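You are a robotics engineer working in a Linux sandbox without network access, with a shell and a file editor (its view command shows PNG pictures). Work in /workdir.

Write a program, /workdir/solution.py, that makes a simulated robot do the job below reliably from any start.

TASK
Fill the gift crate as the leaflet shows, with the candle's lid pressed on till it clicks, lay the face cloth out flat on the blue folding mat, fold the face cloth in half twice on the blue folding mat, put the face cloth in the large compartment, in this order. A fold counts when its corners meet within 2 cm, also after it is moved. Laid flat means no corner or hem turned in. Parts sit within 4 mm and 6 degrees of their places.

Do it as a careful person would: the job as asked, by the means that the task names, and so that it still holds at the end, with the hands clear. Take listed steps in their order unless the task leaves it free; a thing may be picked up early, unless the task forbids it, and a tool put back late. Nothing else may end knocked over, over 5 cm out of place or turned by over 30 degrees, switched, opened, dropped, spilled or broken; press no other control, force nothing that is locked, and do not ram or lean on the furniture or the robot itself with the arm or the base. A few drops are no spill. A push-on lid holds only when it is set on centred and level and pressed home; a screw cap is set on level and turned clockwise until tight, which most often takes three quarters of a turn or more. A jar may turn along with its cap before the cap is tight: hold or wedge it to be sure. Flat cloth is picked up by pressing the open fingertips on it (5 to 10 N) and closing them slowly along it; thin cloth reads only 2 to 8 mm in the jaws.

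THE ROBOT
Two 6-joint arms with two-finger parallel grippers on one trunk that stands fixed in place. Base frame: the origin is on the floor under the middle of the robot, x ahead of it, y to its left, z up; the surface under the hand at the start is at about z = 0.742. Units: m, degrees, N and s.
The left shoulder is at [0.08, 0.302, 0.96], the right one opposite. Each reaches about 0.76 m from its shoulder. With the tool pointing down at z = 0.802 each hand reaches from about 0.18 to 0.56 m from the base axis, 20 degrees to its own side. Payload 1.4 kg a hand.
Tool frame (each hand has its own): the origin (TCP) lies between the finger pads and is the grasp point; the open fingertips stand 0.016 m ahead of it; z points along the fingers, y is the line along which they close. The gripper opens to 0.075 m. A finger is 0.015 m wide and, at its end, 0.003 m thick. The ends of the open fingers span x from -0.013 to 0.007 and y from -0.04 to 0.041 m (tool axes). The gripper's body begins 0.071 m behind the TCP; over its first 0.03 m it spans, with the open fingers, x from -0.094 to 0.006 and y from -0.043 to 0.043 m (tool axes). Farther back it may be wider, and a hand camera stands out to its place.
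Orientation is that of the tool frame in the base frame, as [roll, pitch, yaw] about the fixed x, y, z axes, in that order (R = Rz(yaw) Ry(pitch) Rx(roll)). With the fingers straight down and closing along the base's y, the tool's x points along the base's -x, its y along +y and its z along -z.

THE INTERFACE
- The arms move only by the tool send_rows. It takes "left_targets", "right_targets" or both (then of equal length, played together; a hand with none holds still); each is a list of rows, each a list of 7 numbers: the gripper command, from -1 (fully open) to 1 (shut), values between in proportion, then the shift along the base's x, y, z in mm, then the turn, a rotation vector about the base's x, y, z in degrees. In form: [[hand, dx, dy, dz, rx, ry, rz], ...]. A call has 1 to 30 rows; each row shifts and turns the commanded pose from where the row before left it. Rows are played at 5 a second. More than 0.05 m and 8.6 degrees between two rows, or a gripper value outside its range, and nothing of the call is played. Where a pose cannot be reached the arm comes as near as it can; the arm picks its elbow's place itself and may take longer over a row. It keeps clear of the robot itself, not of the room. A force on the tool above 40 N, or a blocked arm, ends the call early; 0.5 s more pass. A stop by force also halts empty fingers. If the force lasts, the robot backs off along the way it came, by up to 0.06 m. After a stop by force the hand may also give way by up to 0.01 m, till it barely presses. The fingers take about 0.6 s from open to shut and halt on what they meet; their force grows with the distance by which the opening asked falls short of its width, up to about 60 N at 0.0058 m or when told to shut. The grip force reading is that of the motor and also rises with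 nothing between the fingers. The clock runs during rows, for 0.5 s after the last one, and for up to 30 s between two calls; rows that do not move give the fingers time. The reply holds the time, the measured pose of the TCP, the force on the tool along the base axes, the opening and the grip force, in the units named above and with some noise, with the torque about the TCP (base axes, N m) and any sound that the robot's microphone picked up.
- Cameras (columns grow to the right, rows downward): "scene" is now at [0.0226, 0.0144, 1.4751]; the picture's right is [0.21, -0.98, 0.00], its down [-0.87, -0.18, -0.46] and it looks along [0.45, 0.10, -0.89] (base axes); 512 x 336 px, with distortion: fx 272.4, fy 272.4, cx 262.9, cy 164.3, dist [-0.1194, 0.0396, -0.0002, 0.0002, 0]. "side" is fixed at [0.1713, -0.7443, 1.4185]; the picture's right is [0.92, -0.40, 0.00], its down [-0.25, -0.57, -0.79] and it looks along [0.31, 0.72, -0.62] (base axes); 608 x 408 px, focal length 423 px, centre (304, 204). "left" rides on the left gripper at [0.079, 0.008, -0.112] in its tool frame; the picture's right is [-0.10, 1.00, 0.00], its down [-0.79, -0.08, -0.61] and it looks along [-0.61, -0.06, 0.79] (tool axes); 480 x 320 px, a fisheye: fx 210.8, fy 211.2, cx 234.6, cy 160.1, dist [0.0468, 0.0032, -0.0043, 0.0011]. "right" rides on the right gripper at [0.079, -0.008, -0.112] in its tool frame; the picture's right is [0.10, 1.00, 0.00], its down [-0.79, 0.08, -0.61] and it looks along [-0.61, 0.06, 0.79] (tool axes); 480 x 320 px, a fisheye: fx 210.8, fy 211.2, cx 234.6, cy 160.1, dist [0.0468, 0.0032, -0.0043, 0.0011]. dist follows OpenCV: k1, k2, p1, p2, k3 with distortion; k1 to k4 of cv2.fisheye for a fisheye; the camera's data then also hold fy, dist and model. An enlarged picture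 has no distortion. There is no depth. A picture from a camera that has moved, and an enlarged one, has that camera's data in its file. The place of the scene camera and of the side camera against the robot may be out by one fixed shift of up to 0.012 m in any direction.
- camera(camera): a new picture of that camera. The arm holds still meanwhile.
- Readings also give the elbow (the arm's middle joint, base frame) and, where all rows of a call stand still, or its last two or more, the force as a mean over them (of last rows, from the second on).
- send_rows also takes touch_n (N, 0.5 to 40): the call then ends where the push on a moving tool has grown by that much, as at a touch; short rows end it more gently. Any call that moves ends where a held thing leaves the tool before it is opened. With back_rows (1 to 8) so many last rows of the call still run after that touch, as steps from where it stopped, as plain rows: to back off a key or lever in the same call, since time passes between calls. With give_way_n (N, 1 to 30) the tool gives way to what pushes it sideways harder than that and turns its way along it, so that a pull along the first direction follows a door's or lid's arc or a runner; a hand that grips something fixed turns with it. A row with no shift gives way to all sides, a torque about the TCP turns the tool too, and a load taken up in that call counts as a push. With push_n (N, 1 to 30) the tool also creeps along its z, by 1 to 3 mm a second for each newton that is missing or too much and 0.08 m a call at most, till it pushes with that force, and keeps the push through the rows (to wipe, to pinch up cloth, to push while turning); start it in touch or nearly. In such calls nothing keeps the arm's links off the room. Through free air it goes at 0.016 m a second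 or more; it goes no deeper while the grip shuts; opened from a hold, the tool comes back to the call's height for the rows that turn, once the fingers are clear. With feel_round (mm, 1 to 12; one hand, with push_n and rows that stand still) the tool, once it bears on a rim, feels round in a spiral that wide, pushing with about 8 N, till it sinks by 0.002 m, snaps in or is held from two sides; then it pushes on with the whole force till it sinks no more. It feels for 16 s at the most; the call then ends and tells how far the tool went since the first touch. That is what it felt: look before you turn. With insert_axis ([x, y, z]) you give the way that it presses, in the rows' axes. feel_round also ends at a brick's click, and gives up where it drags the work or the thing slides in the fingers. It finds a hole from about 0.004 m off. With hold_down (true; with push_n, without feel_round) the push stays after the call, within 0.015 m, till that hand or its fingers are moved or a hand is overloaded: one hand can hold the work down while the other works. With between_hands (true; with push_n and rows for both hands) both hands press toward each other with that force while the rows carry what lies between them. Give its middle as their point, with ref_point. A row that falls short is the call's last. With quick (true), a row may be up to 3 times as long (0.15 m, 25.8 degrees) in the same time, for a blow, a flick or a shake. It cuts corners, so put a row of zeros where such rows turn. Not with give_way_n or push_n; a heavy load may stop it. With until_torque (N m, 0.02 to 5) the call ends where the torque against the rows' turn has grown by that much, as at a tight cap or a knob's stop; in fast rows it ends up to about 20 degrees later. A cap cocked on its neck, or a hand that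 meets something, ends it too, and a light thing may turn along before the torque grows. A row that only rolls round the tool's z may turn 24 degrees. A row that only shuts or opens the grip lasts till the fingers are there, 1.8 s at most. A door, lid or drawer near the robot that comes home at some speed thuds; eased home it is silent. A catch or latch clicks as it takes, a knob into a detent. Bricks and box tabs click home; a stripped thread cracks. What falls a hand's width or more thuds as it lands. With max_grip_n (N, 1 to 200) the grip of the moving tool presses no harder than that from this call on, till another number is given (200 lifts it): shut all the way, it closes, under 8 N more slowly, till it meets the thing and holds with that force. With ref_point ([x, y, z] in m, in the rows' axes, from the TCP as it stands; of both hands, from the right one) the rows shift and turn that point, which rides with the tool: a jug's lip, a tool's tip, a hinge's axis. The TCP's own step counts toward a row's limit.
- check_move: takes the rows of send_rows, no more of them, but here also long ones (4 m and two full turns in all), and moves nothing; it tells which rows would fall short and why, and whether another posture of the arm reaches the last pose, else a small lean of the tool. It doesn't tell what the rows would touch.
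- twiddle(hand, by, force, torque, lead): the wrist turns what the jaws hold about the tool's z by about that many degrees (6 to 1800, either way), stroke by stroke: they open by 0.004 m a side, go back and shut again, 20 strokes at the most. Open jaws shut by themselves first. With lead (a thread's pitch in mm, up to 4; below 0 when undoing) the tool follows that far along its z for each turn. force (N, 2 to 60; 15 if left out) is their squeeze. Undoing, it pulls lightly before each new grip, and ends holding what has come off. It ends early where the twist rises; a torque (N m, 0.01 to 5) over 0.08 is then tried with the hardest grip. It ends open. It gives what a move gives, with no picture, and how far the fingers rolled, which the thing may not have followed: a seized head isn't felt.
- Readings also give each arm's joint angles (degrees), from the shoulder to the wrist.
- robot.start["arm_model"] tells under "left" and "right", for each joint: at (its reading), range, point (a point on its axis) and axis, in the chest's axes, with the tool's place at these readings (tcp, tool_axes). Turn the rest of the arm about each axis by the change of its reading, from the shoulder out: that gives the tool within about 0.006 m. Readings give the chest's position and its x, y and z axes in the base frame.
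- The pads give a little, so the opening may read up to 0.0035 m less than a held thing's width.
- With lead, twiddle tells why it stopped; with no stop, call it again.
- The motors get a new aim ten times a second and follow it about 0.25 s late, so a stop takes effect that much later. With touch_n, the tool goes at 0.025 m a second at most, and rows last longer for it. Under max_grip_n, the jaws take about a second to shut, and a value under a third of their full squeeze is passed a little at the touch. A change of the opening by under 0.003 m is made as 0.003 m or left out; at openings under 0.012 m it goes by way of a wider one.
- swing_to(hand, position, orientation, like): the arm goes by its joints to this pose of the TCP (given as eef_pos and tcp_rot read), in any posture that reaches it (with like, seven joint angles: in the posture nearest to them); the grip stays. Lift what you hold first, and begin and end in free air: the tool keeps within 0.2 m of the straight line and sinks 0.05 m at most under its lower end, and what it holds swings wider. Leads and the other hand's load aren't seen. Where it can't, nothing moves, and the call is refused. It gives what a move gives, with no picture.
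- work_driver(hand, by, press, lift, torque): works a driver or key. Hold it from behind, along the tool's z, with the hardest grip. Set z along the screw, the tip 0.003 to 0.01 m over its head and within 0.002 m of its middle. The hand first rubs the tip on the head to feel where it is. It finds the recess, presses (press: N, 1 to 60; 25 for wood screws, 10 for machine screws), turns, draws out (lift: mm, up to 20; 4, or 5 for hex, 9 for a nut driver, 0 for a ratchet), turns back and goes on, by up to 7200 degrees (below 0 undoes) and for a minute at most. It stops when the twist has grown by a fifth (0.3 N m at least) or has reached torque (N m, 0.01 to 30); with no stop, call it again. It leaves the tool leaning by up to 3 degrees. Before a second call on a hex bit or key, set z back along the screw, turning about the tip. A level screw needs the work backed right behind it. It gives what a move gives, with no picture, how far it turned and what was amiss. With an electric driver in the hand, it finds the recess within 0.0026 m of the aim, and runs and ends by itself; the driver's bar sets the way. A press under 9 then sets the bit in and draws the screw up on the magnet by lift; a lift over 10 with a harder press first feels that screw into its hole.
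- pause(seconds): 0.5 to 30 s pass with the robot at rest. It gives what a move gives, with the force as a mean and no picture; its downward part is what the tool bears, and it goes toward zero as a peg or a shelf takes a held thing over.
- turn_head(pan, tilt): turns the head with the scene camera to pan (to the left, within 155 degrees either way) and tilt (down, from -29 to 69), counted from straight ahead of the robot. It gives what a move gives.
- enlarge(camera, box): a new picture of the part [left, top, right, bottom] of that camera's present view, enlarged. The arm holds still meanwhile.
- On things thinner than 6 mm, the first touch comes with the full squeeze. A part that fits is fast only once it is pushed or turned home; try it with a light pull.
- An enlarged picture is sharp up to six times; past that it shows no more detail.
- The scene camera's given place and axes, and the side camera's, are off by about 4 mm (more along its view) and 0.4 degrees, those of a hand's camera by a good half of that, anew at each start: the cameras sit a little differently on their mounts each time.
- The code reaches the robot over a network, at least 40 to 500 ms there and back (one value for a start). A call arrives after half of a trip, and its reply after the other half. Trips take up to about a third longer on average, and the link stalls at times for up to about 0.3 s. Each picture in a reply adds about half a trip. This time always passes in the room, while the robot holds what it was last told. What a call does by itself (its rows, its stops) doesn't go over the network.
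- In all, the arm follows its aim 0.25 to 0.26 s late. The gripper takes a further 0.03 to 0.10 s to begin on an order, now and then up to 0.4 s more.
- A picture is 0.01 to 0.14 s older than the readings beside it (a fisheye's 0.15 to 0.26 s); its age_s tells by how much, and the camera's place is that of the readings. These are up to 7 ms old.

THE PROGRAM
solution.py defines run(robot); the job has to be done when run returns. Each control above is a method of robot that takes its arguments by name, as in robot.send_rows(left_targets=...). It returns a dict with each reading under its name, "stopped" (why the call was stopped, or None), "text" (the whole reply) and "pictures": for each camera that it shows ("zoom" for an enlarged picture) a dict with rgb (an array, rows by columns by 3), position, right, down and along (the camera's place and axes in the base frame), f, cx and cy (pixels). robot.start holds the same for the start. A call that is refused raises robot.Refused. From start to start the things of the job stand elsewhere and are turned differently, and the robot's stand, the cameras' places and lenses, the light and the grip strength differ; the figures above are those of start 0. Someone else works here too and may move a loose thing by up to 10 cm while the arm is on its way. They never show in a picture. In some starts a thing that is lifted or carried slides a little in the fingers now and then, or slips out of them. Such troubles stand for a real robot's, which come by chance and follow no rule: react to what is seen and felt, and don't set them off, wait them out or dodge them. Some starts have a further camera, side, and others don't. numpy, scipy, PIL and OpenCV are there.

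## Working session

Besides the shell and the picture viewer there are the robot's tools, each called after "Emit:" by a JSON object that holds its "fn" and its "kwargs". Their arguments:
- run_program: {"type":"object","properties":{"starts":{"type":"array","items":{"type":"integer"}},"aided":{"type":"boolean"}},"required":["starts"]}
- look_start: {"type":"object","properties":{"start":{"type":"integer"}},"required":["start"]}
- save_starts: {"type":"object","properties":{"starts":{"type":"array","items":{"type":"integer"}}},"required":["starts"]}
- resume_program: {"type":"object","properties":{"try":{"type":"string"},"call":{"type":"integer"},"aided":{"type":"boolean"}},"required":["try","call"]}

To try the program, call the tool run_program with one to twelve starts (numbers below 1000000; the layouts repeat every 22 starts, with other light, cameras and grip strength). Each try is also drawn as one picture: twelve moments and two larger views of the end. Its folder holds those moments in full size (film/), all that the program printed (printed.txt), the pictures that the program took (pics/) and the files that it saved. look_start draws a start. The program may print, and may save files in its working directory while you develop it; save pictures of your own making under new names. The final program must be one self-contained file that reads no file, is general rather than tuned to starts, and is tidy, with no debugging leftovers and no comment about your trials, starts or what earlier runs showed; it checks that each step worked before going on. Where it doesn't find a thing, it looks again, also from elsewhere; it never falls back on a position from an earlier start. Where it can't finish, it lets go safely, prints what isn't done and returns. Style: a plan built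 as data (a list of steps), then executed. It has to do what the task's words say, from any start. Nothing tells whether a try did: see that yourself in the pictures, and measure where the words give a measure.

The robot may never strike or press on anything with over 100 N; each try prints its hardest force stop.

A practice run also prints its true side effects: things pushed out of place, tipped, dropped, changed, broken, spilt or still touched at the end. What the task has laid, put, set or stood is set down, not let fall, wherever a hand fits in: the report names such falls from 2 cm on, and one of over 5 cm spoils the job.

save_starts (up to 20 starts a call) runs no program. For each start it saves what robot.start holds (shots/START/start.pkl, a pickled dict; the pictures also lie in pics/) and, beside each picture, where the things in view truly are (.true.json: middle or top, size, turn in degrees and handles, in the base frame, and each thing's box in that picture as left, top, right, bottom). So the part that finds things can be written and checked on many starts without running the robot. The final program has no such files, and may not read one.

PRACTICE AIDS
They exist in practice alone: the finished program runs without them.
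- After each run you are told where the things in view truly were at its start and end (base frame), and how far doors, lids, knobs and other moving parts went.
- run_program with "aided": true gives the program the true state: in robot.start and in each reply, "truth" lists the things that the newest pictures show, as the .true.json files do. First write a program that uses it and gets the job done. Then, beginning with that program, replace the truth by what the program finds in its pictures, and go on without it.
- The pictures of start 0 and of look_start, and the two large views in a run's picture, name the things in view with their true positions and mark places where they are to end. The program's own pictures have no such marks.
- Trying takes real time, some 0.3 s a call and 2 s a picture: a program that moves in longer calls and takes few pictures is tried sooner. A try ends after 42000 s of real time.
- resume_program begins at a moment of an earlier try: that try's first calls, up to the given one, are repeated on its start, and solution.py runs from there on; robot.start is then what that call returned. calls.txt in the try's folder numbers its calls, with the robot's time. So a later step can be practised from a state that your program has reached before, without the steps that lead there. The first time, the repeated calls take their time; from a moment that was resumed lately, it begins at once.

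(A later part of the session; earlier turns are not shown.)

View /workdir/view/a.png

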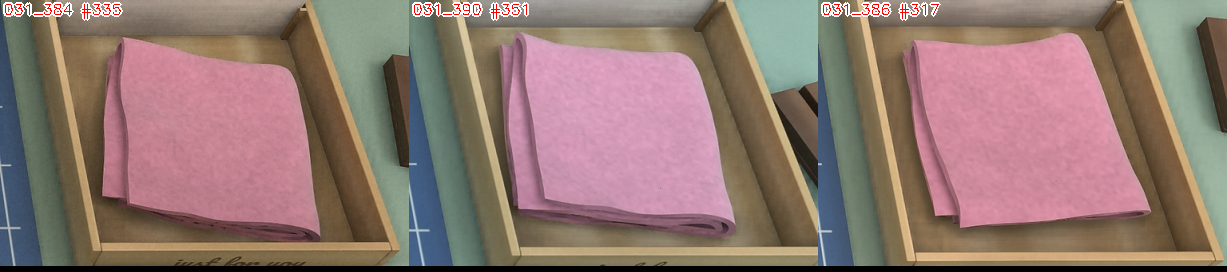

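```bash
cd /workdir; ls; wc -c src/*.py; cat dev/x.py
```

```text
dev
pics
runs
shots
solution.py
src
src_014
src_015
src_016
src_017
src_018
src_019
src_020
src_021
src_022
src_023
src_024
src_029
src_030
src_031
start0
view
  7479 src/a_geom.py
 10634 src/b_view.py
 16039 src/c_parts.py
 11874 src/d_rig.py
 16339 src/e_plan.py
  8420 src/f_bench.py
 19463 src/g_crate.py
  6736 src/h_outline.py
 26142 src/i_cloth.py
  2039 src/j_main.py
125165 total
from clothlog import *
def whole(rec,seconds=900,troubles=9,keep=None):
    b=begin(rec,seconds,troubles); say=log_cloth(rec,b,False); B=S.Bench; w=rec.wrap
    for n in('spread','fold','stow'): w(S.Folder,n,pre=lambda f,*a,n=n:(rec.log(n.upper(),*a),save_state(rec,b)))
    for n in('by_two_corners','by_top_corners','by_one_corner','by_diagonal','by_tip'): w(S.Folder,n,pre=lambda f,*a,n=n:rec.log(' ',n,*[k.__name__ for k in a],'len %.0f'%(1000*f.outline.longest_way()[1])))
    w(S.Outline,'fold_error',post=lambda r,*a:rec.log('  fold_error %.1f'%(1000*r)))
    w(S.Packer,'pack',pre=lambda k,n:save_state(rec,b))
    def once(r): S.Bench=B; return b
    if keep:
        mp=S.make_plan; S.make_plan=lambda *a:[mp(*a)[i] for i in keep]
    S.Bench=once; S.run(rec)
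CLOTH=(0,1,11,12,13,14)
@trial
def run(rec):
    whole(rec,900,10)
```

```bash
cd /workdir; cat src/i_cloth.py
```

```text
# ---------------------------------------------------------------- handling the cloth

HOVER = 0.07
PINCH_FORCE = 8
RELEASE_WIDTH = 0.046
TURNS = (0, -15, 15, -30, 30, -45, 45)
FOLD_ERRORS = {2: 0.02, 4: 0.02}

# the arc of a fold of so many layers: share of the way, and height
ARCS = {1: ((0.05, 0.03), (0.22, 0.07), (0.5, 0.087), (0.72, 0.064), (0.86, 0.042), (0.95, 0.026), (1, 0.014)),
        2: ((0.05, 0.03), (0.21, 0.08), (0.47, 0.105), (0.68, 0.095), (0.85, 0.075), (0.936, 0.056), (0.976, 0.038), (1, 0.021))}


@dataclass
class Nip:
    """A pinch: where the outer finger meets the cloth's edge, the way into the cloth, and how much of it is gathered.

    The inner finger stays on its spot, the anchor, while the outer one pushes the edge up into a ridge against it.
    """
    edge: np.ndarray
    inward: np.ndarray
    bite: float
    layers: int = 1

    def __post_init__(self):
        self.thickness = self.layers * CLOTH_THICKNESS
        self.width = self.bite + 0.008
        self.anchor = at_height(self.edge + self.bite * self.inward, MAT_Z)
        self.facing = bearing(-self.inward)
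        self.lean = -np.degrees(np.arcsin(self.thickness / self.width))
        self.station = Station(self.anchor - self.width / 2 * self.inward, self.facing, self.lean, (9, 0), self.width)
        self.closing = self.inward * (self.width / 2 - min(self.thickness, 0.011))
        self.least, self.most = {1: 0.001, 2: 0.0032, 4: 0.0069}[self.layers], FULL_OPENING
        self.exact = self.layers < 4

    def stroke(self, points, facing, lean, give=45, haste=1.0):
        """Stations from this pinch through the points, turning on the way to the facing and the lean."""
        way = np.cumsum(norm(np.diff([self.anchor] + points, axis=0)))
        return [self.station] + [Station(point, self.facing + min(1, 2 * share) * wrap(facing - self.facing),
                                         self.lean + min(1, haste * share) * (lean - self.lean), (30 / self.layers, give))
                                 for point, share in zip(points, way / way[-1])]


class Ridge(Nip):
    """A pinch with both fingers on the cloth, which meet at the anchor and raise a ridge in its upper layers."""

    def __post_init__(self):
        super().__post_init__()
        self.width, self.lean, self.closing, self.exact = 0.032 + self.thickness, 0.0, 0 * UP, False
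        self.anchor = at_height(self.anchor, self.edge[2] - CLOTH_THICKNESS / 2)
        self.station = Station(self.anchor, self.facing, 0.0, (9, 0), self.width)
        self.most = self.thickness + 0.0018


def corner_nip(corner, turn, bite=0.036, kind=Nip, layers=1):
    """A pinch on the corner that closes along its diagonal, or turned from that by up to 45 degrees."""
    hem = about(UP, 135 * np.sign(turn)) @ corner.outward
    return kind(corner.point + bite * abs(turn) / 81 * hem, about(UP, turn) @ -corner.outward, bite * (1 - abs(turn) / 270), layers)


def side_nip(outline, hand, distance, bite, layers, kind=Nip):
    """A pinch on the left or right edge of the folded cloth, at that distance from its far end."""
    quad = outline.quad()
    far = quad["far", hand].point
    along = unit(far - quad["near", hand].point)
    return kind(outline.nearest(far - distance * along), SIDE[hand] * np.cross(along, UP), bite, layers)


def folding(nip, onto, lean, lead, drag=0 * UP):
    """Stations that carry the pinched edge over in an arc and lay it on the one opposite, with a lead for what springs back.

    The whole cloth may first be dragged some way.
    """
    arc = ((0, 0.012),) * bool(drag.any()) + ARCS[nip.layers]
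    points = [nip.anchor + drag + share * (onto.anchor + lead - nip.anchor) + height * UP for share, height in arc]
    return nip.stroke(points, bearing(onto.inward), lean, 30, 1.4)


@dataclass
class Stroke:
    """What one hand does with the cloth: its pinch, the same pinch where the edge is to lie, and its poses on the way there.

    After that it opens and draws off. The cloth comes along by the drag before it is folded.
    """
    cost: float
    arm: Arm
    nip: Nip
    onto: Nip
    poses: list
    after: list
    drag: np.ndarray

    def shift(self, offset):
        self.poses, self.after = ([pose.shifted(offset) for pose in poses] for poses in (self.poses, self.after))


def feasible(strokes):
    return max((stroke.cost for stroke in strokes), default=np.inf) < np.inf


def cheapest(strokes):
    """The cheapest of the strokes, or the first that is easy."""
    best = None
    for stroke in strokes:
        best = stroke if best is None or stroke.cost < best.cost else best
        if best.cost < 1.2:
            break
    return best


def hand_gap(strokes):
    """How near the two hands come to each other, as the robot reckons it."""
    left, right = (stack([s.arm.chain.forward(s.arm.joints_for(pose)[0]) for pose in s.poses])(HAND_BALLS[s.arm.hand][0]) for s in strokes)
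    return (norm(left[:, :, None] - right[:, None]) - HAND_BALLS["left"][1][:, None] - HAND_BALLS["right"][1]).min()


def both_hands(stroke):
    """Of the strokes that each hand can make with its pinch turned this way or that, the cheapest two that leave room."""
    stroke = cache(stroke)
    best = [cheapest(stroke(hand, turn) for turn in TURNS[:5]) for hand in HANDS]
    if not feasible(best) or hand_gap(best) > 0.037:
        return best
    pairs = filter(feasible, product(*([stroke(hand, turn) for turn in TURNS] for hand in HANDS)))
    return next((pair for pair in sorted(pairs, key=lambda pair: pair[0].cost + pair[1].cost) if hand_gap(pair) > 0.045), [])


class Folder:
    """Spreads, folds and stows the face cloth."""

    def __init__(self, bench):
        self.bench, self.rig, self.arms = bench, bench.rig, bench.arms
        self.crate = bench.parts["crate"]
        self.outline = None

    def spread(self):
        self.look(1)
        for bite in (0.036, 0.05, 0.064):
            if self.lies_in(2):
                self.rework(self.by_top_corners(bite))
        for _ in range(4):
            if self.lay_out():
                return
            self.shake_out()
        raise Failed("the face cloth does not come out flat")

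    def lay_out(self):
        """Lays the cloth out by the ends of a hem for as long as that opens it; returns whether it has come out flat."""
        for _ in range(6):
            if self.lies_in(1) and feasible(self.first_fold()):
                return True
            strokes = [] if self.is_stowed() or self.lies_in(4) else self.by_two_corners()
            if not feasible(strokes) or self.rework(strokes) and len(strokes) == 2 and self.outline.openness < 0.6:
                break
        return self.lies_in(1)

    def shake_out(self):
        """Opens a cloth that shows no hem.

        Trailed by a corner, it ends in the opposite one. Laid down by these two, it makes a triangle with the others at its tip.
        """
        for kind in (Ridge, Nip, Nip):
            if self.outline.longest_way()[1] < 1.2 * CLOTH_SIDE:
                self.rework(self.by_one_corner(kind))
        if self.outline.longest_way()[1] > 1.1 * CLOTH_SIDE and self.rework(self.by_diagonal()):
            self.rework(self.by_two_corners() or self.by_tip())

    def rework(self, strokes):
        """Carries the strokes out if there is a way, and looks again; returns whether they went through."""
        done = feasible(strokes) and self.perform(strokes)
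        self.look(1)
        return done

    def fold(self, layers):
        """Folds the cloth, which lies in so many layers, in half."""
        for _ in range(4):
            self.perform(self.first_fold() if layers == 1 else self.second_fold(), onto_itself=True)
            self.look(2 * layers)
            if self.is_folded(2 * layers):
                return
            if self.lies_in(4):
                self.perform(self.by_top_half())
                self.look(2)
            if not self.is_folded(layers):
                break
        raise Failed("the corners of the face cloth do not meet")

    def stow(self):
        for _ in range(4):
            self.perform(self.stowing())
            self.look(4)
            if self.is_stowed() and self.outline.fold_error(4) < 0.023:
                return
            if not self.lies_in(4):
                break
        raise Failed("the face cloth does not lie folded in the large compartment")

    def look(self, layers):
        """Takes the cloth's outline from the head, with the hands out of the way."""
        self.bench.fixtures["heap"].pose = None
        self.bench.find(self.crate)
        z = MAT_Z + layers * CLOTH_THICKNESS / 2
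        for pan in (0, 35, -35):
            try:
                view = self.rig.turn_head(pan, HEAD_TILT) if pan else self.rig.look("scene")
                places = view.on_plane(np.dstack(np.indices(view.size[::-1])[::-1]), z)
                rough = Outline(view, z, view.mask("cloth") & (norm(places - self.bench.mat.p) < 0.75))
                self.outline = Outline(self.rig.look("scene", rough.points, 0.03), z)
                return
            except Failed:
                continue
            finally:
                if pan:
                    self.rig.turn_head(0, HEAD_TILT)
        raise Failed("the face cloth is not to be seen")

    def lies_in(self, layers):
        """Whether the cloth lies on the mat in so many flat layers."""
        outline, corners = self.outline, self.outline.quad().values()
        beyond = (np.abs(self.bench.mat.local(outline.points)[:, :2]) - MAT_HALF).max()
        if layers == 1:
            return (outline.measures(1, 1, 0.022) and beyond < 0.003 and max(corner.flaw for corner in corners) < 2.5
                    and outline.top().openness > outline.openness - 0.06)
        return beyond < 0.05 and (outline.measures(0.5, 1, 0.024) if layers == 2 else outline.measures(0.52, 0.52, 0.03))

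    def is_folded(self, layers):
        return self.lies_in(layers) and (layers == 1 or self.outline.fold_error(layers) < FOLD_ERRORS[layers])

    def is_stowed(self):
        beyond = np.abs(self.crate.pose.local(self.outline.points)[:, :2] - COMPARTMENT[:2]).max()
        return beyond < 0.115 and 0.17 < self.outline.openness < 0.33

    def by_two_corners(self):
        """The strokes that lay the cloth out by two corners, or first bring one of these within reach."""
        for corners, over in self.hems()[:3]:
            strokes = both_hands(partial(self.laying, corners, over, ()))
            if not strokes:
                continue
            worst = max(strokes, key=lambda stroke: stroke.cost)
            side, base, corner = SIDE[worst.arm.hand], worst.arm.chain.base, corners[worst.arm.hand]
            x = np.clip(corner.point[0], 0.3, 0.42)
            spot = np.array([x, base[1] - side * np.sqrt(0.48 ** 2 - (x - base[0]) ** 2), MAT_Z])
            astray = (corner.point - spot)[1] * side < 0.02 and norm(corner.point - spot) > 0.02
            if worst.cost > 2.2 and astray and self.outline.openness < 0.75:
                stroke = self.trailing(corner, [(corner.point + spot) / 2 + 0.02 * UP, spot + 0.007 * UP])
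                if stroke.cost < np.inf:
                    return [stroke]
            if worst.cost < np.inf:
                return strokes
        return []

    def by_top_corners(self, bite):
        """The strokes that undo the first fold. Their pinches keep off the lower layer's edge, which would come along."""
        quad = self.outline.top().quad()
        overhang = max(2 * norm(quad["near", hand].point - quad["far", hand].point) + 0.01 - CLOTH_SIDE for hand in HANDS)
        corners = {hand: quad["near", hand] for hand in HANDS}
        return both_hands(partial(self.laying, corners, True, HANDS, bite=bite + np.clip(0.7 * overhang, 0, 0.016)))

    def by_top_half(self):
        """The stroke that undoes the second fold."""
        nip = side_nip(self.outline.top(), "left", 0.07, 0.028, 2, Ridge)
        points = [at_height(nip.anchor + share * 0.185 * nip.inward, MAT_Z + height) for share, height in ARCS[2]]
        stations, onto = nip.stroke(points, nip.facing, 30), Nip(points[-1], -nip.inward, 0.0)
        return [min((self.plan(hand, nip, stations, onto) for hand in HANDS), key=lambda stroke: stroke.cost)]

    def by_one_corner(self, kind):
        """The stroke that hangs the cloth from one corner and trails it from the left toward the crate, as far as it can."""
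        outline, mat = self.outline.top() if kind is Ridge else self.outline, self.bench.mat
        corners = sorted(outline.corners, key=lambda corner: min(corner.flaw, 4) - 20 * corner.point @ direction(115))
        last = -0.09 - mat.p[1] / 2
        ways = (list(mat([(-0.05, last + length, 0.37), (-0.05, last + 0.45 * length, 0.13), (-0.05, last, 0.007)]))
                for length in (0.42, 0.25, 0.1))
        strokes = (self.trailing(corner, [at_height(corner.point, MAT_Z + 0.15)] + way, kind) for way in ways for corner in corners[:2])
        return next(([stroke] for stroke in strokes if stroke.cost < np.inf), [])

    def by_diagonal(self):
        """The strokes that lift the cloth by its two ends and lay it down toward the robot."""
        way, length = self.outline.longest_way()

        def stroke(hand, turn):
            side = SIDE[hand]
            nip, y = corner_nip(self.outline.outermost(side * way), turn), 0.05 + side * (length / 2 - 0.036)
            lay = list(self.bench.mat([(0.07, y, 0.24), (0.05, y, 0.17), (-0.06, y, 0.035), (-0.09, y, 0.011)]))
            return self.plan(hand, nip, nip.stroke([nip.anchor + 0.04 * UP] + lay, 90 * side + turn, 0), cost=abs(turn) / 30)

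        return both_hands(stroke)

    def by_tip(self):
        """The strokes that lay the triangle out by the upper corner at its tip and by its right end."""
        corners = {"left": self.outline.top().outermost(EX), "right": self.outline.outermost(-EY)}
        return both_hands(partial(self.laying, corners, False, ["left"]))

    def hems(self):
        """Pairs of sharp corners that may be the ends of one hem, best first.

        Each comes as a corner for each hand, and whether the cloth turns over when it is laid out by them.
        """
        corners, hems = self.outline.corners, []
        for i, first in enumerate(corners):
            between = np.inf
            for second in corners[i + 1:] + corners[:i]:
                flaw, gap = max(first.flaw, second.flaw), second.point - first.point
                if (flaw < min(2.5, between - 0.3) and 0.13 < norm(gap) < 1.07 * CLOTH_SIDE and abs(gap[1]) > 0.08
                        and np.cross(gap, self.outline.middle - first.point)[2] > 0):
                    over = gap[1] < 0
                    # what a fold or a lay has left undone has its free corners at the near end
                    rank = first.flaw + second.flaw - 3 * abs(gap[1]) + over * (0.4 if self.outline.openness > 0.9 else -0.4)
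                    hems.append((rank, dict(zip(HANDS, (first, second) if over else (second, first))), over))
                between = min(between, second.flaw)
        return [hem[1:] for hem in sorted(hems, key=lambda hem: hem[0])]

    def plan(self, hand, nip, stations, onto=None, cost=0.0, drag=0 * UP):
        last, outward = stations[-1], -onto.inward if onto else 0 * UP
        after = [replace(last, point=last.point + off, width=RELEASE_WIDTH) for off in (0, 0.02 * outward + 0.015 * UP)]
        effort, poses = plan_stroke(self.arms[hand], stations + after, self.bench.things())
        return Stroke(cost + effort, self.arms[hand], nip, onto, poses[:len(stations)], poses[len(stations):], drag)

    def laying(self, corners, over, on_top, hand, turn, bite=0.036):
        """The stroke that hangs the cloth from a hand's corner over the mat's near edge and draws it to the far one.

        The hands listed in `on_top` take their corner off other layers.
        """
        mat, side = self.bench.mat, SIDE[hand]
        far = CLOTH_SIDE / 2 + 0.002 - 0.012 * over - 0.16 * max(0, mat.p[0] - self.arms["right"].errors[9] - 0.44)
        place = Corner(mat((far, side * (CLOTH_SIDE / 2 + 0.006) - 0.004, 0)), mat.R @ unit((1, side, 0)), 0)
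        nip, end = corner_nip(corners[hand], turn, bite, Ridge if hand in on_top else Nip), corner_nip(place, -turn if over else turn, bite)
        x, y, _ = mat.local(end.anchor)
        lay = list(mat([(-0.13, y, 0.3), (-0.17, y, 0.29), (-0.165, y, 0.25), (-0.11, y, 0.19),
                        (0, y, 0.1), (x - 0.03, y, 0.035), (x, y, CLOTH_THICKNESS + 0.007)]))
        lift = [nip.anchor + 0.04 * UP, at_height(0.6 * nip.anchor + 0.4 * lay[0], MAT_Z + 0.2)]
        return self.plan(hand, nip, nip.stroke(lift + lay, end.facing + 180 * over, 30 * over), end, abs(turn) / 15)

    def trailing(self, corner, points, kind=Nip):
        """The stroke of either hand that lifts the corner and trails it through the points."""
        way = unit(at_height(points[-1] - points[-2], 0))

        def stroke(hand, turn):
            nip = corner_nip(corner, turn, kind=kind)
            facing = nip.facing + np.clip(wrap(bearing(way) + turn - nip.facing), -45, 45)
            return self.plan(hand, nip, nip.stroke([nip.anchor + 0.02 * UP] + points, facing, 0), cost=abs(turn) / 45)

        return cheapest(stroke(hand, turn) for turn in TURNS for hand in HANDS)

    def first_fold(self):
        """The strokes that lay the far corners on the near ones, after drawing these far enough from the trunk for a hand.

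        They aim a little to the left, since the second fold pushes its inner layer out. They stop short if the pinches
        are askew, since the hem then curls under and unrolls when it is let go.
        """
        quad = self.outline.quad()
        lacking = np.clip(TRUNK_X + self.arms["right"].errors[9] + 0.145 - quad["near", "left"].point[0], 0, 0.11)

        def stroke(drag, short, hand, turn):
            nip, onto = corner_nip(quad["far", hand], turn, 0.019), corner_nip(quad["near", hand], -turn, 0.019)
            lead = (short - 0.009 - 0.0035 * SIDE[hand], 0.0063 + 0.0008 * SIDE[hand], 0)
            return self.plan(hand, nip, folding(nip, onto, 30, lead, drag), onto, abs(turn) / 10, drag)

        for drag in (lacking * EX, lacking / 2 * EX, 0 * EX):
            strokes = both_hands(partial(stroke, drag, 0.0))
            if feasible(strokes) or not drag.any():
                break
        askew = sum(abs(wrap(s.nip.facing - bearing(quad["far", s.arm.hand].outward))) for s in strokes)
        return both_hands(partial(stroke, drag, 0.0005 * min(askew, 30))) if askew > 1 else strokes

    def second_fold(self):
        """The stroke that lays the right end on the left one. It is the high part of its arc that decides where the crease forms."""
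        onto, nip = (side_nip(self.outline, hand, 0.084, 0.025, 2) for hand in HANDS)

        def stroke(hand, tilt):
            arc = folding(nip, onto, 40, (0.0015 + 0.004 * SIDE[hand], 0.005, 0))
            stations = [replace(station, tilt=(tilt, 12)) for station in arc]
            return self.plan(hand, nip, stations, onto, ((tilt - 17) / 35) ** 2 + 0.5 * (hand == "right"))

        return [min((stroke(hand, tilt) for hand in HANDS for tilt in (17, 25, 32, 40)), key=lambda stroke: stroke.cost)]

    def stowing(self):
        """The stroke that holds the four corners together, hangs the cloth into the large compartment and draws it flat."""
        crate, corner = self.crate.pose, self.outline.quad()["near", "left"]
        slope = ((-0.053, 0.2), (-0.053, 0.155), (-0.028, 0.1), (0.007, 0.057), (0.029, 0.04), (0.033, 0.027))
        lay = list(crate([COMPARTMENT + (0.003 - out, 0.003 + out, z) for out, z in slope]))

        def stroke(hand, turn):
            nip = corner_nip(corner, turn, 0.056, layers=4)
            lift = [nip.anchor + 0.05 * UP, nip.anchor + 0.2 * UP + 0.08 * nip.inward, at_height((nip.anchor + lay[0]) / 2, MAT_Z + 0.235)]
            return self.plan(hand, nip, nip.stroke(lift + lay, crate.yaw + 137 + turn, 0, 25), cost=abs(turn) / 5)

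        return [cheapest(stroke(hand, turn) for turn in TURNS[:6] for hand in HANDS[::-1])]

    def perform(self, strokes, onto_itself=False):
        """Carries the strokes out as far as they go and leaves the hands clear; returns whether they went through."""
        if not feasible(strokes):
            raise Failed("there is no way to take the face cloth as it lies")
        try:
            self.pinch(strokes)
            self.carry(strokes, onto_itself)
            if onto_itself:
                self.line_up(strokes)
            self.let_go(strokes)
            return True
        except Failed as failure:
            print(f"face cloth: {failure}")
            return False
        finally:
            self.free_hands()

    def pinch(self, strokes):
        """Finds the edge anew from each hand, presses the open fingertips on it and closes them slowly."""
        rig = self.rig
        self.bench.travel({s.arm.hand: s.poses[0].raised(HOVER) for s in strokes},
                          {s.arm.hand: s.nip.width for s in strokes}, ease=4)
        tools = {}
        for s in strokes:
            rig.come_to_rest(s.arm)
            stretch = self.outline.stretch(s.nip.edge, s.nip.inward, 0.045)
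            shift = self.outline.shift_in(rig.look(s.arm.hand), stretch, 0.012 if s.nip.exact else 0.02)
            if shift is None:
                raise Failed("it is no longer where it was")
            tools[s.arm.hand] = s.poses[0].shifted(shift * s.nip.exact)
        self.bear_down(tools)
        shut = {s.arm.hand: s.arm.aim.shifted(s.nip.closing) for s in strokes}
        felt = [np.clip(s.arm.pose(TIP)[2] - s.poses[0](TIP)[2], -0.004, 0.004) for s in strokes]
        if rig.move(shut, rows=6, widths=dict.fromkeys(shut, 0.0), rest=1):
            rig.grip(dict.fromkeys(shut, 0.0))
        if not all(s.nip.least < s.arm.opening < s.nip.most for s in strokes):
            rig.move({hand: tool.raised(0.005) for hand, tool in tools.items()}, rows=3,
                     widths={s.arm.hand: s.nip.width for s in strokes})
            raise Failed("the jaws did not get the layers that they should")
        for s, height in zip(strokes, felt):
            s.shift(height * UP)
            s.poses[0] = s.arm.pose.raised(0.005)

    def bear_down(self, tools):
        """Lowers the open fingertips to these poses, and on till they press.

        An arm is stiffer the nearer its hand is. Each step ends downward, so that the joints' friction stays the same.
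        """
        arms = {hand: self.arms[hand] for hand in tools}
        idle = {hand: arm.force[2] for hand, arm in arms.items()}
        give = {hand: norm((tools[hand].p - arm.chain.base)[:2]) ** 2 / 300 for hand, arm in arms.items()}
        ways = {hand: [tool.raised(0.015), tool.raised(0.003 + 0.018 * abs(tool.R[2, 1]) - PINCH_FORCE * give[hand])]
                for hand, tool in tools.items()}
        if self.rig.move(ways, 0.1, 2, rest=2, max_grip_n=200):
            raise Failed("a hand was stopped on its way to it")
        for _ in range(4):
            missing = {hand: PINCH_FORCE + idle[hand] - arm.force[2] for hand, arm in arms.items()}
            rises = {hand: np.clip(-lack * give[hand], -0.006, 0.004) for hand, lack in missing.items() if not -4.5 < lack < 2.5}
            if not rises:
                break
            self.rig.move({hand: [arms[hand].aim.raised(rise + extra * (rise > 0)) for extra in (0.004, 0)]
                           for hand, rise in rises.items()}, rest=2)

    def carry(self, strokes, onto_itself):
        """Takes the hands through their poses.

        If the cloth slips from one of them, the other still lays it down; a fold that is not nearly done it takes back.
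        """
        stopped = self.rig.move({s.arm.hand: s.poses[1:len(s.poses) - 2 * s.nip.layers * onto_itself] for s in strokes}, 0.15, ease=3)
        if not stopped:
            return
        self.rig.call("pause", seconds=0.5)
        if any(s.arm.opening > 0.001 for s in strokes):
            reached = np.argmin([norm(pose.p - strokes[0].arm.pose.p) for pose in strokes[0].poses[:-1]])
            back = onto_itself and reached < len(strokes[0].poses) - 4
            self.rig.move({s.arm.hand: s.poses[reached::-1] if back else s.poses[reached + 1:] for s in strokes}, 0.15, ease=2)
        raise Failed(stopped)

    def line_up(self, strokes):
        """Lays the corners where the hands now see the lower ones, which the pinch and the carrying have shifted."""
        self.rig.call("pause", seconds=0.5)
        for s in strokes:
            stretch = self.outline.stretch(s.onto.edge, s.onto.inward, 0.028)
            shift = self.outline.shift_in(self.rig.look(s.arm.hand), stretch, 0.024, s.drag)
            if shift is not None:
                s.shift(shift)
        self.rig.move({s.arm.hand: s.poses[-2 * s.nip.layers:] for s in strokes}, 0.08, ease=3)

    def let_go(self, strokes):
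        opened, off = ({s.arm.hand: s.after[i] for s in strokes} for i in (0, 1))
        self.rig.move(opened, rows=3, rest=3, widths=dict.fromkeys(opened, RELEASE_WIDTH))
        self.rig.move({hand: [pose, pose.raised(0.035)] for hand, pose in off.items()}, 0.08)

    def free_hands(self):
        """Lowers what cloth is still held, opens the jaws and lifts the hands clear."""
        rig = self.rig
        holding = {hand: arm.aim.at_height(MAT_Z + 0.07) for hand, arm in self.arms.items()
                   if arm.width == 0 and arm.opening > 0.001 and arm.pose.p[2] > MAT_Z + 0.09}
        if holding:
            rig.move(holding, 0.12)
        shut = {hand: RELEASE_WIDTH for hand, arm in self.arms.items() if arm.width == 0}
        if shut:
            rig.grip(shut)
        low = {hand: arm.aim.at_height(MAT_Z + 0.11) for hand, arm in self.arms.items() if arm.aim.p[2] < MAT_Z + 0.1}
        if len(low) == 2:
            low["left"] = low["left"].shifted(0.05 * EY)
        if low:
            rig.move(low, 0.15)
        for arm in self.arms.values():
            rig.take_bearings(arm)
```

```bash
cd /workdir; cat src/j_main.py; cat dev/build.py; cat dev/clothlog.py
```

```text
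# ---------------------------------------------------------------- the job

GIFTS = ("lip balm", "lotion", "shower gel", "candle", "bath salts")
SETBACKS = 4


@dataclass
class Step:
    """A step of the job. Its action checks its own result; if that fails, the job goes on so many steps back."""
    words: str
    action: callable
    back: int = 0


def make_plan(bench, packer, folder):
    return [
        Step("calibrate the cameras and arms on the folding mat", bench.calibrate),
        Step("find the crate and what goes in it", bench.survey),
        Step("slide the divider into its slots", partial(packer.pack, "divider")),
        Step("lay the cork insert behind the divider", partial(packer.pack, "insert")),
        Step("find the gifts again", bench.survey),
        *(Step(f"stand the {name} in its hole", partial(packer.pack, name)) for name in GIFTS),
        Step("press the lid on the candle till it clicks", partial(packer.pack, "lid")),
        Step("lay the face cloth out flat on the mat", folder.spread),
        Step("fold the face cloth in half", partial(folder.fold, 1), back=1),
        Step("fold the face cloth in half again", partial(folder.fold, 2), back=2),
        Step("put the face cloth in the large compartment", folder.stow, back=3),
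    ]


def run(robot):
    bench = Bench(robot)
    packer, folder = Packer(bench), Folder(bench)
    plan, done, setbacks = make_plan(bench, packer, folder), 0, 0
    while done < len(plan) and setbacks < SETBACKS:
        step = plan[done]
        try:
            step.action()
            done += 1
        except Failed as failure:
            print(f"Could not {step.words}: {failure}")
            done, setbacks = done - step.back, setbacks + 1
            try:
                packer.free_hands()
                bench.travel({})
            except Failed as failure:
                print(f"Could not clear the hands: {failure}")
    print("Not done: " + "; ".join(step.words for step in plan[done:]) if done < len(plan) else "All steps are done.")
import glob,sys
open(sys.argv[1] if sys.argv[1:] else '/workdir/final.py','w').write(''.join(open(f).read() for f in sorted(glob.glob('/workdir/src/*.py'))))
from job import *
def log_cloth(rec,b,peek=True):
    w=rec.wrap; log=rec.log; mm=lambda v:(np.asarray(v)*1000).round().astype(int).tolist(); of=open('outlines.pkl','wb')
    def say(tag):
        t=rec.truth['face cloth']; log(' CLOTH',tag,mm(np.array(t['own_corners'])-rec.truth['blue folding mat']['top']),'top',round(1000*(t['top_z']-.742)),'open',t['lies_open'])
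    def looked(o,f,layers=1):
        o=f.outline; say('look'); q=o.quad(); pickle.dump((rec.n,o.points,b.rig.gains['scene'],(b.rig.head_seat.p,b.rig.head_seat.R),(b.mat.p,b.mat.R)),of); of.flush()
        log('  quad',[mm(b.mat.local(q[k].point)[:2]) for k in(('near','left'),('near','right'),('far','right'),('far','left'))],'area %.2f'%o.openness,'corners',[(*mm(b.mat.local(c.point)[:2]),round(float(c.flaw),1)) for c in o.corners if c.flaw<3.5])
    w(S.Folder,'look',post=looked)
    def desc(s):
        def att(T):
            y=T.R[:,1]*np.sign(s.poses[0].R[:,1]@-s.nip.inward); return '%d/%d/%d'%(bearing(y),np.degrees(np.arcsin(y[2])),np.degrees(np.arctan2(-T.R[2,0],-T.R[2,2])))
        return '%s %.1f %s %s > %s %s'%(s.arm.hand[0],s.cost,mm(b.mat.local(s.nip.anchor)[:2]),att(s.poses[0]),mm(b.mat.local(s.poses[-1](TIP))),att(s.poses[-1])) if s.cost<np.inf else s.arm.hand[0]+' NO@%d'%(len(s.poses)-1)
    w(S.Folder,'perform',pre=lambda f,ss,**k:log('PERFORM',' | '.join(map(desc,ss))))
    w(S.Outline,'shift_in',post=lambda r,*a:log('  shift',None if r is None else mm(r[:2])))
    def hands(tag,pic):
        def f(*a,**k):
            ss=[x for x in a if isinstance(x,(tuple,list))][-1]
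            log('  '+tag,' | '.join('%s o %.1f F %s tip %s'%(s.arm.hand[0],s.arm.opening*1000,s.arm.force.round(),mm(b.mat.local(s.arm.pose(TIP)))) for s in ss))
            if pic and peek:
                for s in ss: b.rig.look(s.arm.hand,s.arm.pose(TIP),pic)
                say(tag)
        return f
    w(S.Folder,'pinch',post=hands('pinched',.06)); w(S.Folder,'carry',post=hands('carried',.08))
    w(S.Folder,'line_up',post=hands('lined',.09)); w(S.Folder,'let_go',post=hands('released',.1))
    return say
```

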